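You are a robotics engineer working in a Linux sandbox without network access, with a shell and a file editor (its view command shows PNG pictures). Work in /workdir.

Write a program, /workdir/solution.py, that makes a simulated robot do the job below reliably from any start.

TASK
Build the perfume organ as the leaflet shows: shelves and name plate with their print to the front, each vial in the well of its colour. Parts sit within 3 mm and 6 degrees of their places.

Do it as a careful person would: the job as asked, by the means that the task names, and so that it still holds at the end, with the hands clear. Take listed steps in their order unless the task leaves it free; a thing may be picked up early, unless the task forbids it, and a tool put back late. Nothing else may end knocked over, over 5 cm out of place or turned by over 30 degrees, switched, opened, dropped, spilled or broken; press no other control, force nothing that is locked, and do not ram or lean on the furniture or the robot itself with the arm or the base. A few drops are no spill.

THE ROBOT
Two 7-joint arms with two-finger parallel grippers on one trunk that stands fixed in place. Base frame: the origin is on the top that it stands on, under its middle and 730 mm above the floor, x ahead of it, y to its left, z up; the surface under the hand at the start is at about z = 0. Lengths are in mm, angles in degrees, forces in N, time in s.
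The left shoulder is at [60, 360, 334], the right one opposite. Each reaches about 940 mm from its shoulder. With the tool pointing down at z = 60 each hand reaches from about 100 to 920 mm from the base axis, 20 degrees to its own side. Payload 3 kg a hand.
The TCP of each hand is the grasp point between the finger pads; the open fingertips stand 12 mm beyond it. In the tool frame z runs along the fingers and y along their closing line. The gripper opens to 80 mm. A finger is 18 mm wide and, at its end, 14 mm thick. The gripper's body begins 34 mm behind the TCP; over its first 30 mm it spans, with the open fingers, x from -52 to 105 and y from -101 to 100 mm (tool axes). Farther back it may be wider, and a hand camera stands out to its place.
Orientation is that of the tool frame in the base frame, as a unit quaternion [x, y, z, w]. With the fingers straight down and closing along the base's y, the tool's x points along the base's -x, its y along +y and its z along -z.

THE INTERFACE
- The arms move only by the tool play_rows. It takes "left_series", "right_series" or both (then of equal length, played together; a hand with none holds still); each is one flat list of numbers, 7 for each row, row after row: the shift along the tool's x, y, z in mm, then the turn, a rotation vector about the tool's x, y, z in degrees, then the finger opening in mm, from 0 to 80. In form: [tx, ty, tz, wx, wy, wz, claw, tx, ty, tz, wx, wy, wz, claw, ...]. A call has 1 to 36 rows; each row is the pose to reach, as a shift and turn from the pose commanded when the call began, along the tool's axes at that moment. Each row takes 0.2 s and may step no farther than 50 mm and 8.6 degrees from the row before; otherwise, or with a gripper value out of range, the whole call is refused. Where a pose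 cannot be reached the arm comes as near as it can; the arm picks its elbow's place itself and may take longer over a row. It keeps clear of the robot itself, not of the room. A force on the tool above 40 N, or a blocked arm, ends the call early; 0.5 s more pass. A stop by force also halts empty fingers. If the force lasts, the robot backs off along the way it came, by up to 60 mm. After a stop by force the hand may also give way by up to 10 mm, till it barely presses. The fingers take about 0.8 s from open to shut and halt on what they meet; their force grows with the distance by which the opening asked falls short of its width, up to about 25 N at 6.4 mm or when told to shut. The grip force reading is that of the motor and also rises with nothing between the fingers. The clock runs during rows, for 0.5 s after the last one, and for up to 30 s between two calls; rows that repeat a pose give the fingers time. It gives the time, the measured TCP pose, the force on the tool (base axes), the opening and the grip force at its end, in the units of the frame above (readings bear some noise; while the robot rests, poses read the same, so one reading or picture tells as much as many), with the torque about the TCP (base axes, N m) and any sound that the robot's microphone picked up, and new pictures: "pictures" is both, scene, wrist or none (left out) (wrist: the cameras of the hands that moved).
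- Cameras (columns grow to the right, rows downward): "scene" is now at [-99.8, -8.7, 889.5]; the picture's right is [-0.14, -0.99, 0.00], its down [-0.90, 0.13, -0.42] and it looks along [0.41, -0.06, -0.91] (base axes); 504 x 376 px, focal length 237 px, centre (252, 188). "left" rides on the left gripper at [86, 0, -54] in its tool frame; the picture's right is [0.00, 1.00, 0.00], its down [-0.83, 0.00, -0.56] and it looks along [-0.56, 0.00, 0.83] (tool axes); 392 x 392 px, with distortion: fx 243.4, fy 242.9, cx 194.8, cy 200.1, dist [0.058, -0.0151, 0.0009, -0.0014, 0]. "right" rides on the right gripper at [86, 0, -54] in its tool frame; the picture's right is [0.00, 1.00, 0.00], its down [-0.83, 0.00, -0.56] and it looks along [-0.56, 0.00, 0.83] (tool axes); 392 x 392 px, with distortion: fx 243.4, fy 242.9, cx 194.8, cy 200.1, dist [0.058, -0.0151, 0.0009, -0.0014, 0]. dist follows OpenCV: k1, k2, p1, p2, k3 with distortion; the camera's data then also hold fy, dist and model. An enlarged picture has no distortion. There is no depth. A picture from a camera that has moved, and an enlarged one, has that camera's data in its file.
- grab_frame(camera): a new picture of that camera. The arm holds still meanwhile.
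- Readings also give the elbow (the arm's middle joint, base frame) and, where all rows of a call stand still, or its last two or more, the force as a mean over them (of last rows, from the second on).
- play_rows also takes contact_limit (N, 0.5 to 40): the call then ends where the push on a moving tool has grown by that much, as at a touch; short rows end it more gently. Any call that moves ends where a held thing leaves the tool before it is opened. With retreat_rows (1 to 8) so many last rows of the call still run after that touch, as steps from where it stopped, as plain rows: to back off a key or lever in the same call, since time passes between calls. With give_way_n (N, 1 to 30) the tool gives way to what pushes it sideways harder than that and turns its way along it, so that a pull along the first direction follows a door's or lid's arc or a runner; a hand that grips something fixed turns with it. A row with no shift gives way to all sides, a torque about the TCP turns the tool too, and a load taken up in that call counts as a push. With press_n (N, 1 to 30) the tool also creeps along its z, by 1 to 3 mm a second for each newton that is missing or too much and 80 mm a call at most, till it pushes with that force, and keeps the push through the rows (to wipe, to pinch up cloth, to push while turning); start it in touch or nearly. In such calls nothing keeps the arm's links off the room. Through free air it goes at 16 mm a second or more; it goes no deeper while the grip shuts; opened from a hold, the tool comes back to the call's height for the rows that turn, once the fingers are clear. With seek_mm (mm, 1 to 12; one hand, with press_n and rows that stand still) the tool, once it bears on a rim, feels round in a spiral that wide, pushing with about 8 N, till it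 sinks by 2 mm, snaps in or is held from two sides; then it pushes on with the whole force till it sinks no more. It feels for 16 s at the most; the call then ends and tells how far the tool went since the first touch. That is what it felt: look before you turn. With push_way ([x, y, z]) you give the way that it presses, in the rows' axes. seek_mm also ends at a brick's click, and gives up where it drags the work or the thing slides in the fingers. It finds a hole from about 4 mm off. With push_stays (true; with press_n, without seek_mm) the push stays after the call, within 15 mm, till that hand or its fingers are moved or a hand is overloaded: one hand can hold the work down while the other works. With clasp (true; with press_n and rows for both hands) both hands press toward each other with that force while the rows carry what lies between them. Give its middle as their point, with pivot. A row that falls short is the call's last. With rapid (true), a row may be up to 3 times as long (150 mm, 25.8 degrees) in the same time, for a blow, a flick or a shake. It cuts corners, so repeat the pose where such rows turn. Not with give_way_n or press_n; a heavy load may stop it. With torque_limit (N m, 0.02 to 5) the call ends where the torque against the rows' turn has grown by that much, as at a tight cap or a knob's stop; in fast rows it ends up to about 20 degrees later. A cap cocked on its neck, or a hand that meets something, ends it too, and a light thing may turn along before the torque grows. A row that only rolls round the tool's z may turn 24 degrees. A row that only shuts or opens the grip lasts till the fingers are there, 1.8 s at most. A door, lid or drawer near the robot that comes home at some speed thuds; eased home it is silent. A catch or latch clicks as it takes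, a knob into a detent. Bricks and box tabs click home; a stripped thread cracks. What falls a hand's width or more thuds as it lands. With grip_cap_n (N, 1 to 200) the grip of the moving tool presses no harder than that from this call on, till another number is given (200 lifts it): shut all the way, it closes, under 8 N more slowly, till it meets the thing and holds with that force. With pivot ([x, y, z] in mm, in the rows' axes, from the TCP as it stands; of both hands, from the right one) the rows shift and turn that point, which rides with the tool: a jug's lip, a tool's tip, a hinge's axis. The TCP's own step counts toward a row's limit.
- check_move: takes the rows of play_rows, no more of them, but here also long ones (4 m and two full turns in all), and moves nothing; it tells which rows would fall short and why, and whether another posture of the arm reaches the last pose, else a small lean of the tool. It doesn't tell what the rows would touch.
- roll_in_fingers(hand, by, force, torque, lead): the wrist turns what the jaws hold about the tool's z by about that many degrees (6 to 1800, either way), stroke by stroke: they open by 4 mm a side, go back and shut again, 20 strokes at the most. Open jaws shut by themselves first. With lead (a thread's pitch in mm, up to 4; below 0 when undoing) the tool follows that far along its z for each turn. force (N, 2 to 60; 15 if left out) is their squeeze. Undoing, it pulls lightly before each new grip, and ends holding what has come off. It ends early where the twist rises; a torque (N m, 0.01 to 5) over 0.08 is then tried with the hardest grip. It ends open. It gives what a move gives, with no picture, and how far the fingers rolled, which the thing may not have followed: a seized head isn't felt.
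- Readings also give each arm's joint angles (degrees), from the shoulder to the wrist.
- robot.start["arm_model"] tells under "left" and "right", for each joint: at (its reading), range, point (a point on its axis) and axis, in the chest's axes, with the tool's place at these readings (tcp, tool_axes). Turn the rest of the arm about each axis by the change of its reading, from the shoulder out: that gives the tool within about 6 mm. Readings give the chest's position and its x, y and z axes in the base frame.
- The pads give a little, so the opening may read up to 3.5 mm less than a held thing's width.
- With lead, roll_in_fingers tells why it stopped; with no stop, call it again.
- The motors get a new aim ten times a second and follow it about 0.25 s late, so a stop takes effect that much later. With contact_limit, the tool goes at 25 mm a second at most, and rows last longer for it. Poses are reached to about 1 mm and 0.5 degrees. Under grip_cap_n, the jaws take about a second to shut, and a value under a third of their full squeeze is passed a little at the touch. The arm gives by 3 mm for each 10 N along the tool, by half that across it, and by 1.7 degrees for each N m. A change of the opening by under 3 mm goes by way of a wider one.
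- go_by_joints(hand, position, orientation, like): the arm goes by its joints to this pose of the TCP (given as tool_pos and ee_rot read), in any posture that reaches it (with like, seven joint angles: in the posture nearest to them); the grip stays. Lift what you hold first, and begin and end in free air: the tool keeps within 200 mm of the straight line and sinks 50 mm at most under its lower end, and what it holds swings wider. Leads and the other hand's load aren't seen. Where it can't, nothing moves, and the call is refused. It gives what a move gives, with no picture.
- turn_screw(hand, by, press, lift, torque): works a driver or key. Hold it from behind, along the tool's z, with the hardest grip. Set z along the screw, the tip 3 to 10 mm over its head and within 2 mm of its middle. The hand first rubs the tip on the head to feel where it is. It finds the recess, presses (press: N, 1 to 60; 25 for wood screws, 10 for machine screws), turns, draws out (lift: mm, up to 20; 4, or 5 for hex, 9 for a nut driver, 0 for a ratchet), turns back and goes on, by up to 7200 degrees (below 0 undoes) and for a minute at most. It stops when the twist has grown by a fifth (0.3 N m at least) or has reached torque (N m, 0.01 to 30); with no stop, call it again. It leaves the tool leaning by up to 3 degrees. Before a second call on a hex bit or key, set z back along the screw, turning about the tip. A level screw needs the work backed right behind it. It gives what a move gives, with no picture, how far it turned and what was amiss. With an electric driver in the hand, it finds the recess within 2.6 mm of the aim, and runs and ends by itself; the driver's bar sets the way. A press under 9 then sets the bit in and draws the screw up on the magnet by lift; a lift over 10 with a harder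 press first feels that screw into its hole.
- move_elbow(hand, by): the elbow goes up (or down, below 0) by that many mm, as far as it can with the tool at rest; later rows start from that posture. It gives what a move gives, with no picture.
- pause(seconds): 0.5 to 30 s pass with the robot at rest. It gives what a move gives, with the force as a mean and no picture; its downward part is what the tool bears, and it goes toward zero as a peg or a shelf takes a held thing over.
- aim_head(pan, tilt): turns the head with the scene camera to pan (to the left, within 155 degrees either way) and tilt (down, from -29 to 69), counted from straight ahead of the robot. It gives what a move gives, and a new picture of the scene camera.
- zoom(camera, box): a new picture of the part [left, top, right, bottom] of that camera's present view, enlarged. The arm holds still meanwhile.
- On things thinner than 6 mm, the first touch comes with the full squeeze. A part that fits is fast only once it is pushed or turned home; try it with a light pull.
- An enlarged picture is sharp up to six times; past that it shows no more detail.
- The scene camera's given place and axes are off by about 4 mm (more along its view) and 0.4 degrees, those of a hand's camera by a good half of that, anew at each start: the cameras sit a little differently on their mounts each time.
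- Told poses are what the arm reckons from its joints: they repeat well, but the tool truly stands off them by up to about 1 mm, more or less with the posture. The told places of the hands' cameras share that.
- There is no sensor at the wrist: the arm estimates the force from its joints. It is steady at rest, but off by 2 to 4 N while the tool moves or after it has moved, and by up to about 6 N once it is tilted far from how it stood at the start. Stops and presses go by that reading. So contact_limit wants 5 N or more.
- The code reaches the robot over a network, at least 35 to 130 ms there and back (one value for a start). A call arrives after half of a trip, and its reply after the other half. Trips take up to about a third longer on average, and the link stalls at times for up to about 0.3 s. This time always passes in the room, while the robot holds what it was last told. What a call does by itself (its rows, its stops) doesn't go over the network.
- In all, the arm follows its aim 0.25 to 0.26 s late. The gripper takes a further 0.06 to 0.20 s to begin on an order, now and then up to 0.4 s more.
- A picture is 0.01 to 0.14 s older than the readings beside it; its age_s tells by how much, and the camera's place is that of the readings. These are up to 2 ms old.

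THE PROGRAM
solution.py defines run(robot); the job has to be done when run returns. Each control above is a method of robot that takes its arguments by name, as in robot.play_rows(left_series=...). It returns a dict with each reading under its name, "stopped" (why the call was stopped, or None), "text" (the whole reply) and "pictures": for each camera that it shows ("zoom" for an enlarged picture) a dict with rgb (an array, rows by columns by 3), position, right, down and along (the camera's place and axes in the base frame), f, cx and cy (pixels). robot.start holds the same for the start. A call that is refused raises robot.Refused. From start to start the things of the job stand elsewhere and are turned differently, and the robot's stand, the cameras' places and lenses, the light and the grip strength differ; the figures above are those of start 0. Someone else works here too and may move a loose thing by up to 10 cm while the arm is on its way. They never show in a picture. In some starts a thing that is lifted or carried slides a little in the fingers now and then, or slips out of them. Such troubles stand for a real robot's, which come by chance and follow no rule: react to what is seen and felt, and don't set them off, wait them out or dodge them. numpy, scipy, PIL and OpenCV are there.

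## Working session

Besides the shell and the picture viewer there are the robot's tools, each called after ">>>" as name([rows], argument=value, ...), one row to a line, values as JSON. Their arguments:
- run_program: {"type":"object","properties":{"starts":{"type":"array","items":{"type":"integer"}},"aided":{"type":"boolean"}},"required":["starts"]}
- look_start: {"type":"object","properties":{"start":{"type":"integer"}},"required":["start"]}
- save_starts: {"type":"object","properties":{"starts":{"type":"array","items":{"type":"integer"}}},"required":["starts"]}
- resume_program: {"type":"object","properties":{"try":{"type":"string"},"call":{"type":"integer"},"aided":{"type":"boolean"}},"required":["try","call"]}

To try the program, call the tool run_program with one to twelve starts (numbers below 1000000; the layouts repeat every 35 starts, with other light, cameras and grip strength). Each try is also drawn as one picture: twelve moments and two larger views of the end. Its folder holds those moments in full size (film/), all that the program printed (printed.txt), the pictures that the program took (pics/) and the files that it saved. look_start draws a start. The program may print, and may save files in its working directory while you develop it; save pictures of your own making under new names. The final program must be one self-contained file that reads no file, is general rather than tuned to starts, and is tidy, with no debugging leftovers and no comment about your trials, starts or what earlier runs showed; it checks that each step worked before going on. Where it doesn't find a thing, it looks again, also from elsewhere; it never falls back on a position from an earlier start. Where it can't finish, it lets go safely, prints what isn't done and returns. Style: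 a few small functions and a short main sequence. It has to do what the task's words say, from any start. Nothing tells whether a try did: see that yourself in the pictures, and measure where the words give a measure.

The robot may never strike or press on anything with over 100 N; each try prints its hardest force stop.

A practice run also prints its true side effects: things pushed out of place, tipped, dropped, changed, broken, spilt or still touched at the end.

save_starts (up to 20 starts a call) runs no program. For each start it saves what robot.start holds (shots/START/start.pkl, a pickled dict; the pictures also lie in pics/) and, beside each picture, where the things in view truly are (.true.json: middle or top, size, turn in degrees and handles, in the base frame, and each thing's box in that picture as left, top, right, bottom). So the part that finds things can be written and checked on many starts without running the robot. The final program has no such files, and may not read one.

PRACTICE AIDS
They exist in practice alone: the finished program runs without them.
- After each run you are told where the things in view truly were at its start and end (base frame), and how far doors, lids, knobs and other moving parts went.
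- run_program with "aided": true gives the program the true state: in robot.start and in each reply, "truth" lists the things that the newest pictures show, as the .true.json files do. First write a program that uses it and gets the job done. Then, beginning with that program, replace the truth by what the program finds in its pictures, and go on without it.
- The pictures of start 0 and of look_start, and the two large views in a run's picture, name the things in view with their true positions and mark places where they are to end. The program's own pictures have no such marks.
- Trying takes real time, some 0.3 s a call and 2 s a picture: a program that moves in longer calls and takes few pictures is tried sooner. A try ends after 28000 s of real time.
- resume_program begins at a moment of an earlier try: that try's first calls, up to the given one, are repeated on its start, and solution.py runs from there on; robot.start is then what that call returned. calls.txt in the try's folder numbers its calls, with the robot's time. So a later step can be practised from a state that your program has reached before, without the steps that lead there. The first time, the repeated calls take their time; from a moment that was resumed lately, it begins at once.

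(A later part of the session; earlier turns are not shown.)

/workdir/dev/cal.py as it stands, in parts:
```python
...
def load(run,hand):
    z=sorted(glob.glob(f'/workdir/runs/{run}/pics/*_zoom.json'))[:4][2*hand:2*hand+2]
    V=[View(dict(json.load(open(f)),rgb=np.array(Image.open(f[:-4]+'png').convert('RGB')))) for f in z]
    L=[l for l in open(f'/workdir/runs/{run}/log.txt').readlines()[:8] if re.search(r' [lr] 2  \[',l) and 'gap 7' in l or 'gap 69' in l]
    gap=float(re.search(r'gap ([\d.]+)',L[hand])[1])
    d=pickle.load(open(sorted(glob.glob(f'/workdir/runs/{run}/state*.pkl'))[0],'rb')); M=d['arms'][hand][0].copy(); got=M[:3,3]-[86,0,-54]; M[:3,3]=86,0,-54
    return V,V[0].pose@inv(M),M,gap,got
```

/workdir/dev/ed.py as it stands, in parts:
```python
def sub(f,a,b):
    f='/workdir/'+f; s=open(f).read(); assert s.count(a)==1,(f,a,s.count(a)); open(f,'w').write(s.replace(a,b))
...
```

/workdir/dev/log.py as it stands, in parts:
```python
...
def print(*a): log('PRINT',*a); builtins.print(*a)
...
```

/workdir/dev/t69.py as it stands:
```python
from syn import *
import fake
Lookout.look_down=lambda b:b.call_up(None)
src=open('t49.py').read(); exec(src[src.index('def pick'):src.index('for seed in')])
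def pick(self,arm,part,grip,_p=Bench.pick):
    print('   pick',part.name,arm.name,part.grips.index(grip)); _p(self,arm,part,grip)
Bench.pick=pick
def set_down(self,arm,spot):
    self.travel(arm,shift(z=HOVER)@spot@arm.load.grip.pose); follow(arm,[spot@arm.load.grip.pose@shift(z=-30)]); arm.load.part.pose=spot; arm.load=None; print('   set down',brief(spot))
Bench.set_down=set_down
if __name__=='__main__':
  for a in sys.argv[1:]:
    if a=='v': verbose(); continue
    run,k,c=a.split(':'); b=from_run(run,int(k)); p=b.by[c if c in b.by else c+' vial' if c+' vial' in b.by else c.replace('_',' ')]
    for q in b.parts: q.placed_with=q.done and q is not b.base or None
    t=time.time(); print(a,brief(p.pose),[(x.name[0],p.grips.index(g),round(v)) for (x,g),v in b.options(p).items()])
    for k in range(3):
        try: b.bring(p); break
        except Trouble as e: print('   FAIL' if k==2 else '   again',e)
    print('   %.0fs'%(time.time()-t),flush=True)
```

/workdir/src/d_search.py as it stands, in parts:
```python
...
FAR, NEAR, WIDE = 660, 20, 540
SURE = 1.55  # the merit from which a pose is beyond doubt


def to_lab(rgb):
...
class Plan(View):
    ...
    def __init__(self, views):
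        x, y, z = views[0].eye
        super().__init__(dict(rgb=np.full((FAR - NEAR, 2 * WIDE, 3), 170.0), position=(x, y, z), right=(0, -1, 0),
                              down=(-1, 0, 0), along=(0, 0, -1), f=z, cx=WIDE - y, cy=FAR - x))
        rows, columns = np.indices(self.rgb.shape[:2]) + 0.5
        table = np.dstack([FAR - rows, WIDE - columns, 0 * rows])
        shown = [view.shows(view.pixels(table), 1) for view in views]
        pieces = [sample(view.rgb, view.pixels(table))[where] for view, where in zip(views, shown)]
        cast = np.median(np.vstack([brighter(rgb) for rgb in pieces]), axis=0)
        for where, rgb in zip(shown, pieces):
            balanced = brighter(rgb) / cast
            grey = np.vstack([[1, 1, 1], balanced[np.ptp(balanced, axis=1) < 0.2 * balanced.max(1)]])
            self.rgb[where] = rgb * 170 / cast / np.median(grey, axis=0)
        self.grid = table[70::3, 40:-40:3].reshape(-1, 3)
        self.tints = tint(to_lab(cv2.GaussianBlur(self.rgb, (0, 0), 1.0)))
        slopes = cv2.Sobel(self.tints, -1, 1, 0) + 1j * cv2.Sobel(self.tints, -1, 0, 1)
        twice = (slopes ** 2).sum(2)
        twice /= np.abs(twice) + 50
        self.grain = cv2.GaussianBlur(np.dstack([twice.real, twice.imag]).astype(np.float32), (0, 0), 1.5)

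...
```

```bash
cd /workdir; sed -n 1,330p src/g_bench.py
```

```text
# ---------------------------------------------------------------- getting about

LIFT, HOVER, HIGH = 30, 70, 240
MEETINGS = [shift(440, 0, 325) @ turn(*spin) for spin in Rotation.create_group("O").as_rotvec(degrees=True)]
DETOURS = np.r_[[[[0, 0], [0, 0]], [[90, 0], [0, 0]], [[120, 0], [90, 0]]],
                np.random.default_rng(0).uniform(-1, 1, (20, 2, 2)) * [[130], [60]]]
TABLE = Shape(boxes=[(-100, 740, -500, 480, -50, 0)]), np.eye(4)
FIXTURES = [(Shape(boxes=[(735, 800, -900, 900, 0, 900)]), np.eye(4)),  # the wall
            (Shape(boxes=[(0, 200, -260, 260, -100, 260)]), shift(x=528) @ turn(y=29)),  # the leaflet
            (Shape(boxes=[(-150, 72, -30, 30, 80, 125)], rods=[(-10, 0, 55, 0, 400)]
                   + [(60, y, radius, z, 420) for y in (-360, 360) for radius, z in ((66, 0), (95, 150))]), np.eye(4))]  # the robot's mast and shoulders


def best(rated, count):
    return sorted(rated, key=rated.get, reverse=True)[:count]


def backing_off(tool):
    """The way of a hand that has handed its load over."""
    return straight(tool, tool @ shift(z=-90))


class Room:
    """Where the parts are, and the arms' ways between them. One arm works while the other waits aside."""

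    def __init__(self, robot):
        self.parts = make_kit()
        self.base = self.parts[0]
        self.arms = [Arm(robot, name) for name in ("left", "right")]
        self.busy, self.waiting = None, []

    @property
    def holder(self):
        return next((arm for arm in self.arms if arm.load), None)

    @property
    def built(self):
        return [part for part in self.parts if part.done]

    def solids(self, *but):
        return [p.solid for p in self.parts if p.pose is not None and p not in but] + self.waiting

    def is_clear(self, arm, poses, load, fixtures, gap=12):
        """Whether the hand and its load stay that far off everything else at all these poses."""
        others = self.solids(load and load.part) + fixtures + [TABLE]
        moving = [(hand_shape(arm.opening), np.eye(4))] + ([(load.part.shape, load.hold)] if load else [])
        return all(clearance(shape, tool @ hold, others, gap) >= gap for tool in poses for shape, hold in moving)

    def way_to(self, arm, goal, load=None, lead=(), tail=(), detours=DETOURS[:1]):
        """The lowest clear way up, over and down to the goal, between a lead and a tail; None if there is none.
        A detour tells how far it slants on the way up and on the way down."""
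        start = [arm.aim, *lead][-1]
        for detour in detours:
            refusals = 0
            for height in min(start[2, 3], goal[2, 3]) + np.arange(0, 251, 25):
                a, b = (shift(*slant, max(0, height - p[2, 3])) @ p for p, slant in zip((start, goal), detour))
                up, down = straight(start, a), straight(b, goal)
                for laps in (0, -1, 1) if refusals < 3 and self.is_clear(arm, [a], load, []) else ():
                    cruise = arm.chain.arc(a, b, laps)
                    way = [*lead, *up, *cruise, *down, goal, *tail]
                    if arm.chain.ease_along(way, arm.joints) < 2 - 2 * detour[1].any():
                        continue
                    slants = (straight(start, a, 8) + straight(b, goal, 8)) if detour.any() or self.waiting else []
                    if not (self.is_clear(arm, cruise, load, FIXTURES) and self.is_clear(arm, slants, load, FIXTURES, 2)):
                        break
                    if arm.reaches(way):
                        return way
                    refusals += 1
        return None

    def way_in(self, arm, grip, pose):
        """The way of the opened hand to a part at that pose, and up with it."""
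        arm.opening, tool = grip.opening, grip.upon(pose)
        return self.way_to(arm, tool @ shift(z=-45), tail=[tool, shift(z=LIFT) @ tool], detours=DETOURS[:3])

    def travel(self, arm, goal, onward=()):
        """Takes the hand to the goal, in a posture from which it can go on to the onward poses."""
        if way := self.way_to(arm, goal, arm.load, tail=onward, detours=DETOURS):
            arm.follow(way[:len(way) - len(onward)])
        elif not arm.load and min(arm.aim[2, 3], goal[2, 3]) > HIGH and abs(goal[1, 3]) > WIDE:
            arm.swing(goal)
        else:
            raise Trouble(f"the {arm.name} arm finds no way")

    def call_up(self, arm):
        if self.busy and arm is not self.busy:
            self.travel(self.busy, self.busy.rest)
            self.waiting = []
            if not self.busy.load:
                self.busy.raise_elbow()
        self.busy = arm

    def join_in(self, arm):
        """Lets the arm work while the busy one holds still where it is."""
        self.busy, self.waiting = arm, [self.busy.solid]

    def options(self, part, but=()):
        """The rated options for taking the part as it lies, if those other parts were not there."""
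        grips = [grip for grip in part.grips if grip.flat[2] @ [*part.pose[2, :3], 0] > 0.6]
        return self.rate(part, part.pose, itertools.product(self.arms, grips), but)

    def rate(self, part, pose, options, but=()):
        """Those options (arm, grip) that suit the part at that pose, and how well."""
        others, rated, gaps = self.solids(part, *but) + FIXTURES + [TABLE], {}, {}
        for arm, grip in options:
            tool = grip.upon(pose)
            if grip not in gaps:
                gaps[grip] = clearance(hand_shape(grip.opening), tool, others, 8)
            crowding = max([280, 230] - norm((carry(tool, np.array([WRIST, LENS])) - arm.shoulder * [1, -1, 1])[:, :2]))
            if gaps[grip] > 1.5 and crowding < 85 and (ease := arm.chain.ease_at(tool)) > 4:
                strain = max(crowding, 0) / 6 + max(norm((carry(tool, WRIST) - arm.shoulder)[:2]) - 720, 0) / 12
                rated[arm, grip] = min(ease, 16) + gaps[grip] - grip.cost - strain + 3 * (arm is self.busy)
        return rated

    def choose(self, part, here, target):
        """The best of the options rated here that also takes the part to the target, or None. Those that fail
        are marked down."""
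        there = self.rate(part, target, here)
        for arm, grip in best({option: min(here[option], there[option]) for option in there}, 4):
            self.call_up(arm)
            lead = [] if arm.load else self.way_in(arm, grip, part.pose)
            tail = [target @ grip.pose] + (backing_off(target @ grip.pose) if target[2, 3] > HIGH else [])
            if lead is not None and self.way_to(arm, shift(z=HOVER) @ tail[0], Load(part, grip), lead, tail, DETOURS[:3]):
                return arm, grip
            here[arm, grip] -= 15 if lead is not None else 100
        return None


# ---------------------------------------------------------------- looking

TILES = [rectangle(x, y, 0, 160, 250) for x in (180, 480) for y in (-250, 250)]


class Lookout(Room):
    def __init__(self, robot):
        super().__init__(robot)
        self.head = Camera(robot, "scene", robot.aim_head(pan=0, tilt=63)["pictures"]["scene"])
        self.plan = None

    def move_organ(self, pose):
        """Takes note that the base is at that pose, with all that has been put on it."""
        self.base.pose = level(pose)
        for part in self.parts:
            if part.placed_with:
                part.pose = self.base.pose @ part.place

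    def look_down(self):
        self.call_up(None)
        self.plan = Plan([self.head.enlarge(self.head.whole.pose, tile, 0) for tile in TILES])
        return self.plan

    def plans(self):
        """The table as the head sees it and then, if the hands are empty, as each of them does from its side."""
        yield self.look_down()
        for arm in () if self.holder else self.arms:
            self.call_up(arm)
            self.travel(arm, shift(430, arm.shoulder[1], 330) @ downward(90 * arm.outward))
            yield Plan([arm.look(tile) for tile in TILES])

    def survey(self):
        """Looks for the organ and the loose parts, from elsewhere too while one of them is in doubt."""
        loose = [] if self.holder else [part for part in self.parts[1:] if part.pose is None or not part.placed_with]
        loose.sort(key=lambda part: (part.pose is None, -len(part.rests_on) - len(part.shape.rods)))
        merits, found = dict.fromkeys(loose, 0), False
        for plan in self.plans():
            found = found or self.find_organ(plan)
            for part in list(merits):
                doubt = spread((3, 3, 1.5), (part.roll, part.roll / 3 + 1, 2))
                merit, pose = plan.locate(part.shape, part.rests, doubt, self.solids(*merits) + FIXTURES, part.pose, part.mirages)
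                if merit > merits[part]:
                    merits[part], part.pose = merit, pose
                    part.placed_with = part.placed_with if part.placed_with and part.seated else None
                if merit > SURE:
                    del merits[part]
            if found and not merits:
                break
        if self.base.pose is None:
            raise Trouble("the base is not to be seen")

    def find_organ(self, plan):
        """Finds the base with what is built on it; of these parts, the topmost are in doubt unless they show."""
        built = self.built
        merit, pose = plan.locate(joined(built), self.base.rests, spread((3, 3, 1), (0.3, 0.3, 1.5)), FIXTURES, self.base.pose)
        if not merit:
            return False
        self.move_organ(pose)
        for part in () if self.holder else built[1:]:
            if not any(part in other.rests_on for other in built):
                part.done = plan.judge(part.shape, part.pose, spread(3, 1), self.solids(part))[0] > 0
        return True

    def align_head(self):
        """Corrects the head camera's told place by where a hand's camera sees the base."""
        if self.find_organ(self.look_down()):
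            told = self.base.pose
            self.move_organ(self.inspect(self.arms[1], self.base, shift(*told[:3, 3] + [40, -30, 110]) @ downward(-90), [told]))
            self.head.whole.pose[:2, 3] += (self.base.pose - told)[:2, 3]

    def face_labels(self):
        """The vials come packed with their labels facing the same way as the sides."""
        for part in self.parts:
            if "vial" in part.name and part.pose is not None and self.parts[1].pose is not None:
                part.pose = part.pose @ turn(z=heading(self.parts[1].pose) - heading(part.pose))

    def refit(self, part, views, doubt, arm, guess=None):
        return fit(part.shape, part.pose if guess is None else guess, views, doubt, self.solids(part) + [arm.solid])

    def refit_widely(self, part, views, doubt, arm, guess):
        """The best fit from poses all round the guess, for a part that may lean on something."""
        about, jolts = shift(*part.shape.middle), np.random.default_rng(0).normal(0, (5, 5, 8, 10, 10, 2), (8, 6))
        rough = [self.refit(part, views, spread(6, 6), arm, guess @ about @ step(jolt) @ inv(about))[0] for jolt in jolts]
        return max((self.refit(part, views, doubt, arm, pose) for pose in rough), key=lambda found: found[1])

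    def inspect(self, arm, part, tool, guesses):
        """The pose of the part, as seen from two places above the tool's pose. It is near one of the guesses, the
        first most likely; it is taken to be upside down only where that fits clearly better."""
        self.call_up(arm)
        views = []
        for post in [shift(z=85) @ tool @ shift(x, y) for x, y in ((0, -35), (0, 35), (0, 0), (35, 0))] + [tool @ shift(z=-45)]:
            if len(views) < 2 and (way := self.way_to(arm, post)):
                arm.follow(way)
                views.append(arm.look(part.corners))
        views = views or [arm.look(part.corners)]
        doubt = spread(5, (part.roll / 2 + 1, part.roll / 5 + 2, 3))
        fits = [self.refit(part, views, doubt, arm, guess) for guess in guesses]
        pose, share = fits[np.argmax([share - 0.1 * (k > 0) - 0.2 * (p[2, 2] < -0.5) for k, (p, share) in enumerate(fits)])]
        if share < 0.7:
            pose, share = self.refit(part, views, doubt, arm, pose)
        if share < 0.7 and part is not self.base:
            tipped = self.refit_widely(part, views, doubt, arm, guesses[0])
            pose, share = tipped if tipped[1] > max(0.75, share + 0.15) else (pose, share)
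        if share < 0.45:
            part.pose, part.mirages = part.pose if part is self.base else None, (*part.mirages, guesses[0])
            raise Trouble(f"the {part.name} is not where it was")
        twins = [pose @ turn(z=180)] if "shelf" in part.name else []  # only the colours tell a shelf's front
        return max([pose, *twins], key=lambda p: hue_match(part.shape, p, views, self.solids(part)))

    def sight_seat(self, arm, part, doubt):
        """Looks at the organ, and closely at what the part is to rest on."""
        unders, built = part.rests_on, self.built
        view = arm.look(np.vstack([under.corners for under in unders]))
        pose, share = fit(joined(built), self.base.pose, [view], spread((doubt, doubt, 1), (0.25, 0.25, doubt / 3)),
                          self.solids(*built) + [arm.solid])
        if share < 0.45:
            raise Trouble("the organ is not where it was")
        self.move_organ(pose)
        for under in unders:
            if under is not self.base:
                under.pose, _ = self.refit(under, [view], spread(0.7, (0.3, 0.3, 0.4)), arm)

    def sight_load(self, arm):
        """Looks how the load lies in the hand. That it has slid along the fingers, or even turned between them,
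        is believed only where it fits clearly better."""
        part, grip, axes = arm.load.part, arm.load.grip, np.kron(np.eye(2), arm.load.hold[:3, :3])
        view = arm.look(part.corners)
        doubts = spread(0.4, 0.3), spread((0.5, 0.3, 5), (0.3, 0.7, 0.3)), spread((4, 0.3, 5), (0.3, 5, 0.3))
        fits = [self.refit(part, [view], axes.T @ doubt @ axes, arm, arm.pose @ arm.load.hold) for doubt in doubts]
        part.pose, share = fits[np.argmax(np.subtract([share for _, share in fits], (0, 0.03, 0.2)))]
        if share > 0.45:
            arm.load.grip = replace(grip, pose=inv(part.pose) @ arm.pose)
        return share > 0.45


# ---------------------------------------------------------------- building

class Bench(Lookout):
    ready = False

    def get_ready(self):
        for arm in self.arms:
            self.travel(arm, arm.rest)
            arm.calibrate()
        self.align_head()
        self.survey()
        self.face_labels()
        self.ready = True

    def free_slide(self, wanted):
        """The greater part of that shift that the base can make over bare table."""
        rim = carry(self.base.pose, loop(rectangle(0, 0, 0, 118, 95), 8.0)[:, :3])
        for share in np.linspace(20 / norm(wanted), 1, 30):
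            points = rim + share * wanted
            if not self.plan.bare(points[self.base.shape.distance(carry(inv(self.base.pose), points)) > 12]):
                break
        return share * wanted

    def make_room(self):
        """Pushes the base to where the hands have room on all its sides."""
        base, pose = self.base, self.base.pose
        wanted = 340 - 40 * pose[1, 0] - pose[0, 3]
        if abs(wanted) < 45 or self.holder:
            return
        self.look_down()
        slide = max((self.free_slide(wanted * np.array([1, slope, 0])) for slope in (0, -0.15, 0.15)), key=lambda s: abs(s[0]))
        behind = {grip: aside for grip in base.grips for at in [(pose @ grip.pose - pose)[:3, 3]]
                  if at @ slide < 0 and (aside := abs(np.cross(at, unit(slide))[2])) < 75}
        rated = self.rate(base, pose, itertools.product(self.arms, behind))
        for stroke, widest in ((slide, 45), (min(45, norm(slide)) * unit(slide), 75)) if norm(slide) > 30 else ():
            options = {(arm, grip): rating - behind[grip] / 5 for (arm, grip), rating in rated.items() if behind[grip] < widest}
            if choice := self.choose(base, options, shift(*stroke) @ pose):
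                self.push(*choice, stroke)
                self.survey()
                return self.make_room() if norm((base.pose - pose)[:3, 3]) > 20 else None

    def push(self, arm, grip, slide):
        self.move_organ(self.inspect(arm, self.base, self.base.pose @ grip.pose, [self.base.pose]))
        self.travel(arm, self.base.pose @ grip.pose @ shift(z=-45))
        if not arm.glide(self.base.pose @ grip.pose, 3, contact_limit=7):
            arm.glide(shift(*slide + [0, 0, 2]) @ arm.aim, 5, contact_limit=25)
            arm.glide(shift(*-3 * unit(slide)) @ arm.aim @ shift(z=-20), 4)

    def bare_spots(self, part, flat):
        """Poses in which the part can lie that way on the bare table, or with its middle on a bare tray. They come
        from one grid after the other, central ones first."""
        corners = carry(flat, part.shape.corners)
        rest, half = shift(*-carry(flat, part.shape.middle)[:2], -corners[:, 2].min()) @ flat, np.ptp(corners, axis=0)[:2] / 2 + 7
        grounds = {z: np.array([[x, y, 0] for x in np.linspace(-a, a, int(a / 2)) for y in np.linspace(-b, b, int(b / 2))])
                   for z, (a, b) in ((0, half), (TRAY_TOP, np.minimum(half, 60)))}
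        others, lying = self.solids(part) + FIXTURES, inv(part.pose)
        grid = sorted(itertools.product(range(150, 520, 24), range(-400, 401, 50)), key=lambda p: np.hypot(p[0] - 350, p[1]))
        for (dx, dy, askew), (x, y), z in itertools.product(itertools.product((0, -12), (0, 25), (0, 15, -15)), grid, grounds):
            for yaw in range(askew, 345, 45):
                spot = shift(x + dx, y + dy, z) @ turn(z=yaw)
                ground = carry(spot, grounds[z])
                ground = ground[part.shape.distance(carry(lying, ground)) > 14]
                if len(ground) > len(grounds[z]) / 2 and self.plan.bare(ground, z) and clearance(part.shape, spot @ rest, others) > 18:
                    yield spot @ rest
```

```bash
cd /workdir; sed -n 331,600p src/g_bench.py; cat dev/t91.py; cat dev/resurvey.py; cat dev/build.py; cat dev/sum.sh
```

```text
    def ways_home(self, part):
        return self.rate(part, part.goal, [(arm, grip) for arm in self.arms for grip in part.grips if grip.homing])

    def halts(self, part, here):
        """Bare spots to which an option rated here can take the part and from which another takes it home."""
        home, rated = self.ways_home(part), []
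        first, second = best({o: here[o] for o in here if o[1].flat[2, 2] > 0.9}, 6), best(home, 6)
        for k, spot in enumerate(self.bare_spots(part, np.eye(4)) if first and second else ()):
            good = [other for worth, other in rated if worth > 9]
            if k > 600 - 60 * len(good):
                break
            if all(norm(between(spot, other)) > 45 for other in good) \
                    and (there := self.rate(part, spot, first)) and (onward := self.rate(part, spot, second)):
                rated.append((min(max(min(onward[o], home[o]) for o in onward), max(there.values()) + 10), spot))
        return [(spot, here) for _, spot in sorted(rated, key=lambda r: -round(r[0] / 2))[:12]]

    def meetings(self, part, here):
        """Poses in the air, each with an option rated here that holds the part out there for the other hand to take.
        The giving hand points across and ahead, the taking hand not much the other way, and neither of them up."""
        home, rated = self.ways_home(part), {}
        poses = [meeting @ shift(*-part.shape.middle) for meeting in MEETINGS]
        for k, pose in enumerate(poses):
            gives, takes = (self.rate(part, pose, [(arm, grip) for arm, grip in best(options, 36) for x, y, z in [(pose @ grip.pose)[:3, 2]]
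                                                   if 0.5 * x - 0.87 * y * arm.outward > least and z < 0.1])
                            for options, least in ((here, 0.6), (home, -0.4)))
            for give, take in itertools.product(gives, best(takes, 12)):
                if take[0] is not give[0] and clearance(*give[1].hand, [take[1].hand]) > 6:
                    rated[k, give, take] = min(here[give], gives[give]) + takes[take]
        for k, (giver, given), (taker, taken) in best(rated, 24):
            self.waiting = [(part.shape, poses[k]), (hand_shape(given.width), poses[k] @ given.pose)]
            way, self.waiting = self.way_in(taker, taken, poses[k]), []
            if way:
                yield poses[k], {(giver, given): 0}

    def clearings(self, part, here):
        """Bare spots far from all else, on which an option rated here can put the part down as it lies."""
        first, others = best(here, 6), self.solids(part) + FIXTURES
        spots = itertools.islice(self.bare_spots(part, first[0][1].flat), 1500) if first else ()
        spots = sorted(spots, key=lambda spot: -(clearance(part.shape, spot, others, 100) // 20))
        return itertools.islice(((spot, here) for spot in spots if max(self.rate(part, spot, first).values(), default=-99) > -2), 12)

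    def route(self, part, aside):
        """An arm and a grip for the part, and where it changes grips if that one cannot bring it home or it is to go aside."""
        holder, failed = self.holder, [arm for arm, _ in part.attempts]
        here = {(holder, holder.load.grip): 0} if holder else self.options(part)
        here = {o: rating - 8 * part.attempts.count(o) for o, rating in here.items() if failed.count(o[0]) < 2} or here
        direct = {o: rating for o, rating in here.items() if o[1].homing and not (holder and holder.load.tries > 1)}
        if not aside and (choice := self.choose(part, direct, part.goal)):
            return *choice, None
        self.look_down()
        for stops in [self.clearings] if aside else [self.halts, self.meetings, self.clearings]:
            for spot, options in stops(part, here):
                if choice := self.choose(part, options, spot):
                    return *choice, spot
        if not (holder or aside):
            self.uncover(part)
        raise Trouble(f"no hand can move the {part.name} as things stand")

    def pick(self, arm, part, grip):
        self.travel(arm, grip.upon(part.pose) @ shift(z=-45))
        pose, share = self.refit(part, [arm.look(part.corners)], spread((1, 1, 0.3), 0.3), arm)
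        if share < 0.45:
            raise Trouble(f"the {part.name} is not where it was")
        part.pose = pose
        tool = grip.upon(part.pose)
        why = arm.glide(tool @ shift(z=-14), 10) or arm.glide(tool, 2.5, contact_limit=7)
        if why and norm((arm.pose - tool)[:3, 3]) > (3 if grip.flat[2, 2] > 0.9 else TRAY_TOP):
            raise Trouble(why)
        arm.grip(0.0)
        if abs(arm.gap - grip.width) > 3.8:
            arm.grip(grip.opening)
            raise Trouble(f"the fingers missed the {part.name}")
        giver, part.attempts = self.holder, ()
        arm.load = Load(part, replace(grip, pose=inv(grip.stance(part.pose)) @ arm.pose, righting=0))
        if giver:
            self.join_in(giver)
            self.release(giver, 90)
            self.call_up(arm)
        arm.follow(straight(arm.aim, shift(z=LIFT) @ arm.aim, 5) + [shift(z=LIFT) @ arm.aim])
        if not arm.holds:
            raise Trouble(f"the {part.name} has slipped")

    def fetch(self, part, aside=False):
        """Gets the part into a hand, after a close look. Returns that arm and the spot where it changes grips."""
        for _ in range(3):
            arm, grip, spot = self.route(part, aside)
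            if arm.load:
                return arm, spot
            part.attempts += ((arm, grip),)
            guess = part.pose
            part.pose = self.inspect(arm, part, grip.upon(guess), [guess] + [guess @ move for move in part.lookalikes])
            here = self.rate(part, part.pose, [(arm, grip)])
            if norm(between(guess, part.pose)) < 25 and self.choose(part, here, part.goal if spot is None else spot):
                self.pick(arm, part, grip)
                return arm, spot
        raise Trouble(f"the {part.name} cannot be got into a good grip")

    def release(self, arm, back=30):
        load, arm.load = arm.load, None
        arm.grip(load.grip.opening)
        arm.glide(arm.aim @ shift(z=-back), 6)

    def set_down(self, arm, spot):
        self.travel(arm, shift(z=HOVER) @ spot @ arm.load.grip.pose)
        self.sight_load(arm)
        arm.follow(straight(arm.aim, shift(z=20) @ spot @ arm.load.grip.pose, 10, 3))
        arm.glide(shift(z=-6) @ spot @ arm.load.grip.pose, 2, contact_limit=5)
        self.release(arm)

    def hand_over(self, giver, meeting):
        """Holds the load out to the other hand, which takes it by a grip that can bring it home."""
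        part, taker = giver.load.part, next(arm for arm in self.arms if arm is not giver)
        options = [(arm, grip) for arm, grip in self.ways_home(part) if arm is taker]
        self.travel(giver, meeting @ giver.load.grip.pose, backing_off(meeting @ giver.load.grip.pose))
        self.sight_load(giver)
        self.join_in(taker)
        for _, grip in best(self.rate(part, part.pose, options), 12):
            if self.way_in(taker, grip, part.pose):
                return self.pick(taker, part, grip)
        raise Trouble(f"the {part.name} cannot be handed over")

    def sink(self, arm, tool, above):
        """Lowers the hand to the tool's pose; where its load meets a rim, it tries a little to the side."""
        for k in range(10):
            aside = shift(*0.5 * np.sqrt(k) * np.array([np.cos(2.4 * k), np.sin(2.4 * k)]))
            if why := arm.glide(shift(z=above) @ aside @ tool, 3, contact_limit=10):
                raise Trouble(why)
            arm.glide(shift(z=-1.5) @ aside @ tool, 1.0, contact_limit=5)
            if not arm.holds:
                raise Trouble(f"the {arm.load.part.name} has slipped")
            if (arm.pose - tool)[2, 3] < above / 5:
                return aside
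        raise Trouble(f"the {arm.load.part.name} does not go in")

    def line_up(self, arm):
        """Brings the load to just above its place, looking at both on the way."""
        load, part = arm.load, arm.load.part
        self.travel(arm, part.above(HOVER) @ load.grip.pose)
        for doubt in (4, 1):
            self.sight_seat(arm, part, doubt)
            if not self.sight_load(arm) or clearance(hand_shape(arm.gap), part.goal @ load.grip.pose, self.solids(part)) < -0.5:
                raise Trouble(f"the {part.name} lies badly in the hand")
            if doubt > 1:
                arm.follow(straight(arm.aim, part.above(part.depth + 14) @ load.grip.pose, 5, 2), contact_limit=10)

    def put(self, arm):
        arm.load.tries += 1
        self.line_up(arm)
        part, grip = arm.load.part, arm.load.grip
        if grip.corner is None:
            self.sink(arm, part.goal @ grip.pose, part.depth + 3)
        else:
            def corner_at(x, z, tilt):
                return shift(z=z) @ part.goal @ grip.corner @ shift(x) @ turn(y=tilt) @ inv(grip.corner) @ grip.pose
            aside = self.sink(arm, corner_at(-2.5, part.depth - 4, 3), 7)
            arm.glide(aside @ corner_at(0.8, part.depth - 4, 3), 1.5)
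            arm.glide(aside @ corner_at(0.8, part.depth - 4, 0), 1.5)
            arm.glide(aside @ corner_at(0.3, -1.5, 0), 1.0, contact_limit=5)
        part.placed_with = arm, grip
        self.release(arm)

    def lay_aside(self, part):
        self.set_down(*self.fetch(part, aside=True))

    def uncover(self, part):
        """Lays other loose parts aside, as few as will open a good grip on the part."""
        loose = [p for p in self.parts[1:] if p.pose is not None and not p.placed_with and p is not part and self.options(p)]
        in_the_way = [[p for p in loose if clearance(hand_shape(grip.opening), grip.upon(part.pose), [p.solid]) < 3]
                      for _, grip in best(self.options(part, loose), 12)]
        for other in min(filter(None, in_the_way), key=len, default=[]):
            self.lay_aside(other)

    def bring(self, part):
        """Takes the part to its place, by way of a bare spot or the other hand if need be."""
        for _ in range(4):
            arm, spot = self.fetch(part)
            if spot is None:
                return self.put(arm)
            self.set_down(arm, spot) if spot[2, 3] < HOVER else self.hand_over(arm, spot)
        raise Trouble(f"the {part.name} cannot be got into a good grip")

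    def straighten(self, arm, part, corner):
        """Stands the name plate upright in its slot, between fingers that do not quite close on it."""
        grip = next(grip for grip in part.grips if grip.corner is corner)
        tool, further = (part.seat @ shift(y=y) @ step(part.entry) @ grip.pose for y in (2.5, 5.5))
        self.travel(arm, tool @ shift(z=-45))
        if not (arm.glide(tool @ shift(z=-14), 10) or arm.glide(tool, 2.5, contact_limit=7)):
            arm.play([further] * 3, grip.width + 3)
        arm.glide(arm.aim @ shift(z=-30), 6)

    def verify(self, part, nudges=3):
        """Looks whether the part sits in its place; before it is taken for loose, the organ is looked at again."""
        arm, grip = part.placed_with
        arm.opening = grip.opening
        part.pose = self.inspect(arm, part, part.goal @ grip.pose, [part.seat, shift(z=part.depth) @ part.goal])
        if part.leans or not part.seated:
            part.placed_with = None
            self.sight_seat(arm, part, 4)
        if part.leans and nudges:
            self.straighten(arm, part, grip.corner)
            part.placed_with = arm, grip
            return self.verify(part, nudges - 1)
        if not part.seated:
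            raise Trouble(f"the {part.name} does not sit right")
        part.done, part.placed_with = True, (arm, grip)

    def install(self, part):
        """Sees to it that the part sits in its place. Tells whether it had to be moved."""
        if part.pose is None:
            raise Trouble(f"the {part.name} is not to be seen")
        if moved := not part.placed_with:
            if self.holder and self.holder.load.part is not part:
                self.lay_aside(self.holder.load.part)
            self.make_room()
            self.bring(part)
        self.verify(part)
        return moved

    def take_stock(self):
        """Feels whether the load is still in the hand, and looks where everything is."""
        if arm := self.holder:
            arm.grip(0.0)
            if arm.gap < 2:
                arm.load.part.pose, arm.load = None, None
        self.survey()

    def build(self):
        """Looks over the table and installs what is missing. Tells whether there was nothing left to move."""
        self.take_stock() if self.ready else self.get_ready()
        return not any([self.install(part) for part in self.parts if not part.done])

    def clear_away(self):
        """Sets down what a hand still holds, and takes the hands out of the way."""
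        if self.holder:
            self.lay_aside(self.holder.load.part)
        self.call_up(None)


def attempt(robot, work):
    """What the work returns; None, with a word on why, if it went wrong."""
    try:
        return work()
    except (Trouble, robot.Refused) as why:
        print(why)
        return None


def run(robot):
    bench, progress = Bench(robot), []
    while not attempt(robot, bench.build):
        progress.append(len(bench.built))
        if progress.count(progress[-1]) > 7 or len(progress) > 40:
            break
    attempt(robot, bench.clear_away)
    print("not done:", [part.name for part in bench.parts if not part.done])
from resurvey import *
b=resurvey('047_start21',1,True)
cv2.imwrite('m.png',np.clip(Plan([asview(v) for v in pickle.load(open('/workdir/runs/047_start21/plan1.pkl','rb'))['views']]).rgb,0,255).astype(np.uint8)[...,::-1])
from syn import *
def resurvey(run,k=1,loud=False):
    b=Bench(Fake(start)); d=pickle.load(open(f'/workdir/runs/{run}/plan{k}.pkl','rb'))
    for p in b.parts: p.pose,p.done,pw=d['before'][p.name]; p.placed_with=pw
    plan=Plan([asview(v) for v in d['views']]); n=[0]
    def plans():
        yield plan
        n[0]=1
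    b.plans=plans
    M={}
    _l=plan.locate
    def loc(shape,*a):
        r=_l(shape,*a); M[next((p.name for p in b.parts if p.shape is shape),'base')]=r[0]; return r
    plan.locate=loc
    t=time.time(); b.survey()
    print(run,k,'%.0fs'%(time.time()-t),'needs hands' if n[0] else '',{a:round(v,2) for a,v in M.items() if v<1.75})
    for p in b.parts:
        o=d['after'][p.name][0]
        if loud or (o is None)!=(p.pose is None) or o is not None and norm(between(o,p.pose)[:3])>2: print('   ',p.name,None if p.pose is None else brief(p.pose),'was',None if o is None else brief(o))
    return b
if __name__=='__main__':
    for a in sys.argv[1:]: resurvey(*(a.split(':')[0],int((a+':1').split(':')[1])))
import sys,glob
s=''.join(open(f).read() for f in sorted(glob.glob('/workdir/src/*.py')))
for f in sys.argv[1:]: s+='\n\n'+open('/workdir/dev/'+f).read()
open('/workdir/solution.py','w').write(s)
compile(s,'solution.py','exec'); print(len(s.split('\n')),'lines')
# short summary of a run's log
grep -v "END" /workdir/runs/$1/log.txt | awk '/install|TROUBLE|survey|NOTE/ {print} /fit [0-9]+/ {for(i=1;i<=NF;i++) if($i=="d"&&$(i-1)<0.6) print} /stopped|thud|click/ && !/touch/ {print} /contact_limit.: 5/ {n++; if(n==4) print "   pecks", $0} /put /{n=0}' | cut -c1-${2:-170}
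```

```bash
cd /workdir/dev; cat ed.py; cat > e71.py <<'EOF'
from ed import *
sub(D,"""            self.rgb[where] = rgb * 170 / cast / np.median(grey, axis=0)
""","""            balanced = rgb * 170 / cast / np.median(grey, axis=0)
            self.rgb[where] = np.where(rgb > CLIPPED, balanced.max(1, keepdims=True), balanced)
""")
sub(D,"""SURE = 1.55  # the merit from which a pose is beyond doubt
""","""SURE = 1.55  # the merit from which a pose is beyond doubt
CLIPPED = 245  # a colour channel that reads more may be as bright as any other
""")
EOF
python3 e71.py; python3 - <<'EOF'
import pickle,numpy as np
d=pickle.load(open('/workdir/runs/047_start21/plan1.pkl','rb'))
for v in d['views']:
    print(type(v), v.keys() if isinstance(v,dict) else '')
    rgb=np.array(v['rgb']); r=rgb[...,0].ravel()
    print(np.bincount(r.astype(int),minlength=256)[235:], np.median(rgb.reshape(-1,3),0))
EOF
python3 t91.py
```

```text
def sub(f,a,b):
    f='/workdir/'+f; s=open(f).read(); assert s.count(a)==1,(f,a,s.count(a)); open(f,'w').write(s.replace(a,b))
def between_marks(f,a,b,new):
    f='/workdir/'+f; s=open(f).read(); i=s.index(a); j=s.index(b,i) if b else len(s); open(f,'w').write(s[:i]+new+s[j:])
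A,B,C,D,E,F,G=('src/'+n+'.py' for n in('a_geometry','b_kit','c_fit','d_search','e_arm','f_parts','g_bench'))
<class 'dict'> dict_keys(['rgb', 'f', 'centre', 'size', 'pose'])
[ 3871  3589  3548  3500  3699  3932  3931  4000  3822  3628  3355  2969
  2420  2039  1636  1593  1888  2752  3919  5034 18338] [232. 172. 138.]
<class 'dict'> dict_keys(['rgb', 'f', 'centre', 'size', 'pose'])
[ 1584  1666  1609  1531  1372  1269  1073   917   875   857   970  1087
  1213  1400  1840  2703  4500  7391 10622 13676 48312] [243. 182. 146.]
<class 'dict'> dict_keys(['rgb', 'f', 'centre', 'size', 'pose'])
[  680   609   550   543   591   601   628   691   717   787   785   870
  1099  1356  1640  2040  2413  2965  3425  3763 11946] [207. 147. 113.]
<class 'dict'> dict_keys(['rgb', 'f', 'centre', 'size', 'pose'])
[ 1992  1918  2055  2215  2283  2232  2080  2069  1939  1850  1646  1583
  1555  1509  1629  1781  2223  3138  4319  5333 21911] [220. 153. 111.]
047_start21 1 24s  {'base': np.float64(1.65), 'right side': np.float64(1.73), 'black vial': np.float64(1.71)}
    base [398.88   2.65   4.29 -92.68   0.     0.  ] was None
    left side [ 382.02 -368.3     3.08  -95.06    0.54   -0.13] was None
    right side [ 376.65 -413.64    4.39  -95.21    0.17   -0.13] was None
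    cream shelf [246.28 357.28   9.76 161.35  -2.46   6.5 ] was None
    rose shelf [416.18 324.65   7.97 -90.83   0.56   2.09] was None
    teal shelf [189.27 144.14   7.99  90.14   1.15   0.25] was None
    yellow vial [ 395.51 -209.5     8.56  -90.     -0.47    0.03] was None
    orange vial [ 458.62 -326.4     7.9   -90.      0.14    0.23] was None
    green vial [ 318.78 -258.08    8.18  -90.      0.14    0.48] was None
    pink vial [ 468.33 -215.96    8.24  -90.     -0.06   -0.01] was None
    purple vial [ 314.21 -313.43    7.78  -90.      0.37    0.54] was None
    white vial [ 390.5  -264.8     8.52  -90.     -0.37    0.12] was None
    black vial [ 462.27 -270.82    8.61  -90.     -0.75    0.34] was None
    red vial [ 324.08 -203.14    7.88  -90.      0.3     0.19] was None
    blue vial [ 386.03 -319.78    7.99  -90.     -0.2     0.58] was None
    name plate [498.31 277.95   3.76 -89.63   1.79   0.67] was None
```

View /workdir/dev/m.png

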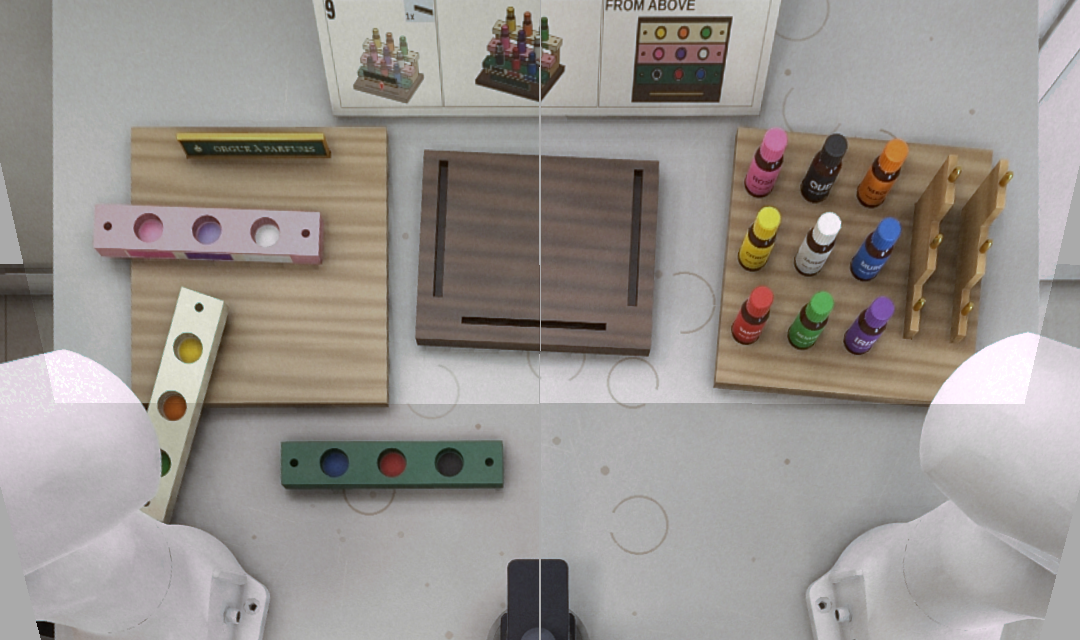

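```bash
cd /workdir/dev; export OMP_NUM_THREADS=1 OPENBLAS_NUM_THREADS=1; (python3 t83.py b > /tmp/t83b.txt 2>&1 &) ; python3 resurvey.py 047_start22:1 047_start20:1 047_start23:1 047_start24:1; cat /tmp/t83b.txt; cat t83.py
```

```text
047_start22 1 108s needs hands {'cream shelf': np.float64(1.48)}
    cream shelf [584.91 308.43  28.02  13.38  95.62  -0.32] was [ 622.56  297.22   23.14   11.33 -179.38   -0.03]
047_start20 1 23s  {'right side': np.float64(1.72)}
047_start23 1 24s  {'right side': np.float64(1.68)}
047_start24 1 32s  {'right side': np.float64(1.64)}
    right side [ 217.36 -387.42   13.71 -117.6     0.45  -14.75] was [ 243.83 -391.84    4.14 -113.88   -0.1     0.29]
== 047_start23
['push', 'push'] [330.29 -11.98   6.64   6.02   0.     0.  ]
left side [('l', [0, 0, 0, 90], 17), ('l', [0, 16, -16, 89], 15), ('l', [0, 27, -27, 87], 6), ('l', [0, 0, 0, -90], 15), ('l', [0, 16, 16, -89], 13), ('r', [0, 0, 0, 90], 14), ('r', [0, -16, 16, 89], 18), ('r', [0, 16, -16, 89], 12), ('r', [0, 0, 0, -90], 12), ('r', [0, 16, 16, -89], 9), ('r', [0, -16, -16, -89], 16), ('r', [0, -27, -27, -87], 14), ('r', [0, -39, -39, -84], 12)]
   pick left side left 0
   put left
3s
== 047_start24
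left side [('l', [0, 0, 0, 90], 10), ('l', [0, 0, 0, -90], 4), ('r', [0, -27, -27, -87], 10), ('r', [0, -39, -39, -84], 12)]
   pick left side right 9
   put right
right side [('l', [0, 0, 0, 90], 7), ('r', [0, -27, -27, -87], 14), ('r', [0, -39, -39, -84], 19)]
   pick right side right 8
   put right
cream shelf [('l', [85, 79, 0, 162], -2), ('r', [-85, 0, -20, 0], 0), ('r', [-85, -31, 0, 177], 0)]
   pick cream shelf left 55
   set down [366.  300.   11.5  90.    0.    0. ]
   pick cream shelf right 1
   put right
rose shelf [('l', [0, 0, -20, 0], 5), ('l', [0, -31, 0, 177], 6), ('l', [-85, 62, 0, 169], -3), ('r', [-28, 0, 0, -90], 23), ('r', [-28, 0, 0, 90], 21), ('r', [28, 0, 0, 90], 25), ('r', [0, 0, 0, 0], 21), ('r', [0, 0, -20, 0], 7), ('r', [0, 0, 0, 180], 17), ('r', [0, -31, 0, 177], 7), ('r', [-45, 0, 0, 0], 11), ('r', [-45, 0, 20, 0], 15), ('r', [-45, 0, 0, 180], 7), ('r', [-45, 31, 0, 177], 7), ('r', [-85, 0, 0, 0], 2), ('r', [-85, 0, 20, 0], 10), ('r', [-85, 31, 0, 177], -3), ('r', [-85, 62, 0, 169], -2)]
   pick rose shelf right 3
   put right
teal shelf [('l', [0, 62, 0, 169], 7), ('l', [-45, 62, 0, 169], -1), ('l', [45, 31, 0, 177], 1), ('l', [45, 62, 0, 169], 9), ('l', [-85, 0, -52, 0], -6), ('l', [85, 31, 0, 177], 3), ('l', [85, 62, 0, 169], 7), ('l', [85, 79, 0, 162], 6), ('r', [-28, 0, 0, -90], 16), ('r', [-28, 0, 0, 90], 20), ('r', [28, 0, 0, -90], 21), ('r', [28, 0, 0, 90], 23), ('r', [0, 0, 0, 0], 17), ('r', [0, 0, 20, 0], 18), ('r', [0, 0, -20, 0], 10), ('r', [0, 0, 0, 180], 17), ('r', [0, -31, 0, 177], 10), ('r', [0, 31, 0, 177], 18), ('r', [0, 62, 0, 169], 16), ('r', [-45, 0, 0, 0], 12), ('r', [-45, 0, 20, 0], 14), ('r', [-45, 0, -20, 0], 4), ('r', [-45, 0, 0, 180], 12), ('r', [-45, -31, 0, 177], 3), ('r', [-45, 31, 0, 177], 14), ('r', [-45, 62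, 0, 169], 13), ('r', [45, 0, 0, 0], 18), ('r', [45, 0, 20, 0], 16), ('r', [45, 0, -20, 0], 10), ('r', [45, 0, -40, 0], 3), ('r', [45, 0, 0, 180], 18), ('r', [45, -31, 0, 177], 10), ('r', [45, 31, 0, 177], 16), ('r', [45, 62, 0, 169], 13), ('r', [-85, 0, 0, 0], 6), ('r', [-85, 0, 20, 0], 8), ('r', [-85, 0, 0, 180], 6), ('r', [-85, 31, 0, 177], 8), ('r', [-85, 62, 0, 169], 10), ('r', [85, 0, 0, 0], 15), ('r', [85, 0, 20, 0], 13), ('r', [85, 0, -20, 0], 10), ('r', [85, 0, -40, 0], 4), ('r', [85, 0, 0, 180], 15), ('r', [85, -31, 0, 177], 10), ('r', [85, 31, 0, 177], 13), ('r', [85, 62, 0, 169], 10), ('r', [85, 79, 0, 162], 9)]
   pick teal shelf right 3
   set down [390.  250.   11.5  90.    0.    0. ]
   pick teal shelf left 0
   put left
29s
from t69 import *
import fake
def go(run,k,names,pose=None,room=False):
    b=from_run(run,k); t=time.time(); print('==',run)
    fake.out=[]
    if pose is not None: b.by[names[0]].pose=pose
    for q in b.parts: q.placed_with=q.done and q is not b.base or None
    if room:
        b.survey=lambda:None; b.move_organ=lambda p:None; b.make_room(); print(fake.out,brief(b.base.pose))
    for n in names:
        p=b.by[n]; print(n,[(x.name[0],between(np.eye(4),g.pose@turn(x=180))[[0,3,4,5]].round().astype(int).tolist(),round(v)) for (x,g),v in b.options(p).items()])
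        try: b.bring(p); a=b.holder; follow(a,[p.goal@a.load.grip.pose@shift(z=-30)]); a.load=None; p.pose=p.seat; p.done=p.placed_with=True
        except Trouble as e: print('   FAIL',e); break
    print('%.0fs'%(time.time()-t),flush=True)
if __name__=='__main__':
  if sys.argv[1]=='a':
    go('047_start22',2,['cream shelf'],shift(238,414,12)@turn(z=105)); go('047_start46',2,['cream shelf'])
  else:
    go('047_start23',2,['left side'],room=True); go('047_start24',1,['left side','right side','cream shelf','rose shelf','teal shelf'])
```

```bash
cd /workdir/dev; ls /workdir/runs/047_start24 | head -30; grep -n "side" /workdir/runs/047_start24/log.txt | head -20; cat t73.py; python3 t73.py 047_24:1:250:-370 047_22:1:560:300 047_22:1:240:400
```

```text
calls.txt
film
film.png
fit001.jpg
fit001.pkl
log.txt
pics
plan1.jpg
plan1.pkl
plan1l.jpg
plan1l.pkl
plan1r.jpg
plan1r.pkl
plan2.jpg
plan2.pkl
plan3.jpg
plan3.pkl
plan4.jpg
plan4.pkl
plan5.jpg
plan5.pkl
plan6.jpg
plan6.pkl
plan7.jpg
plan7.pkl
plan8.jpg
plan8.pkl
printed.txt
solution.py
state173.pkl
17: 343  119 #57   seen left side [ 265.4 -351.9    4.  -113.9    0.5] False
18: 343  119 #57   seen right side [ 243.8 -391.8    4.1 -113.9    0.3] False
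32: 343  119 #57 install left side
33: 343  119 #57 route left side
137: 623  132 #166 PRINT no hand can move the left side as things stand
141: 680  172 #173   NOTE right side [ 284.5 -362.2   15.3   60.8    3.8] False
142: 680  172 #173 install left side
143: 680  172 #173 route left side
245: 966  205 #279 PRINT no hand can move the left side as things stand
249:1024  249 #286 install left side
250:1024  249 #286 route left side
352:1322  282 #392 PRINT no hand can move the left side as things stand
356:1370  332 #399 install left side
357:1370  332 #399 route left side
459:1655  366 #505 PRINT no hand can move the left side as things stand
463:1712  415 #512 install left side
464:1712  415 #512 route left side
566:1974  448 #618 PRINT no hand can move the left side as things stand
570:2013  493 #625 install left side
571:2013  493 #625 route left side
from lib import *
import re
ims=[]
for a in sys.argv[1:]:
    run,k,x,y=a.split(':'); run=glob.glob('/workdir/runs/'+run.replace('_','_start'))[0]
    ks=sorted(int(re.findall(r'plan(\d+)\.pkl',f)[0]) for f in glob.glob(run+'/plan*[0-9].pkl')); k=ks[int(k)] if int(k)<0 else int(k)
    d=pickle.load(open(f'{run}/plan{k}.pkl','rb')); P=Plan([asview(v) for v in d['views']])
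    im=draw(P,[(KIT[n].shape,s[0]) for n,s in d['after'].items() if s[0] is not None and not s[1]],k=1.3)
    u,v=(P.pixels(np.array([float(x),float(y),20]))*1.3).astype(int); im=np.pad(im,((200,200),(200,200),(0,0)))[v:v+400,u:u+400].copy(); cv2.putText(im,a+' p%d'%k,(4,16),0,.55,(255,255,0),2); ims.append(im)
ims+=[ims[0]*0]*(-len(ims)%4)
cv2.imwrite('m.png',np.vstack([np.hstack(ims[i:i+4]) for i in range(0,len(ims),4)])[...,::-1])
```

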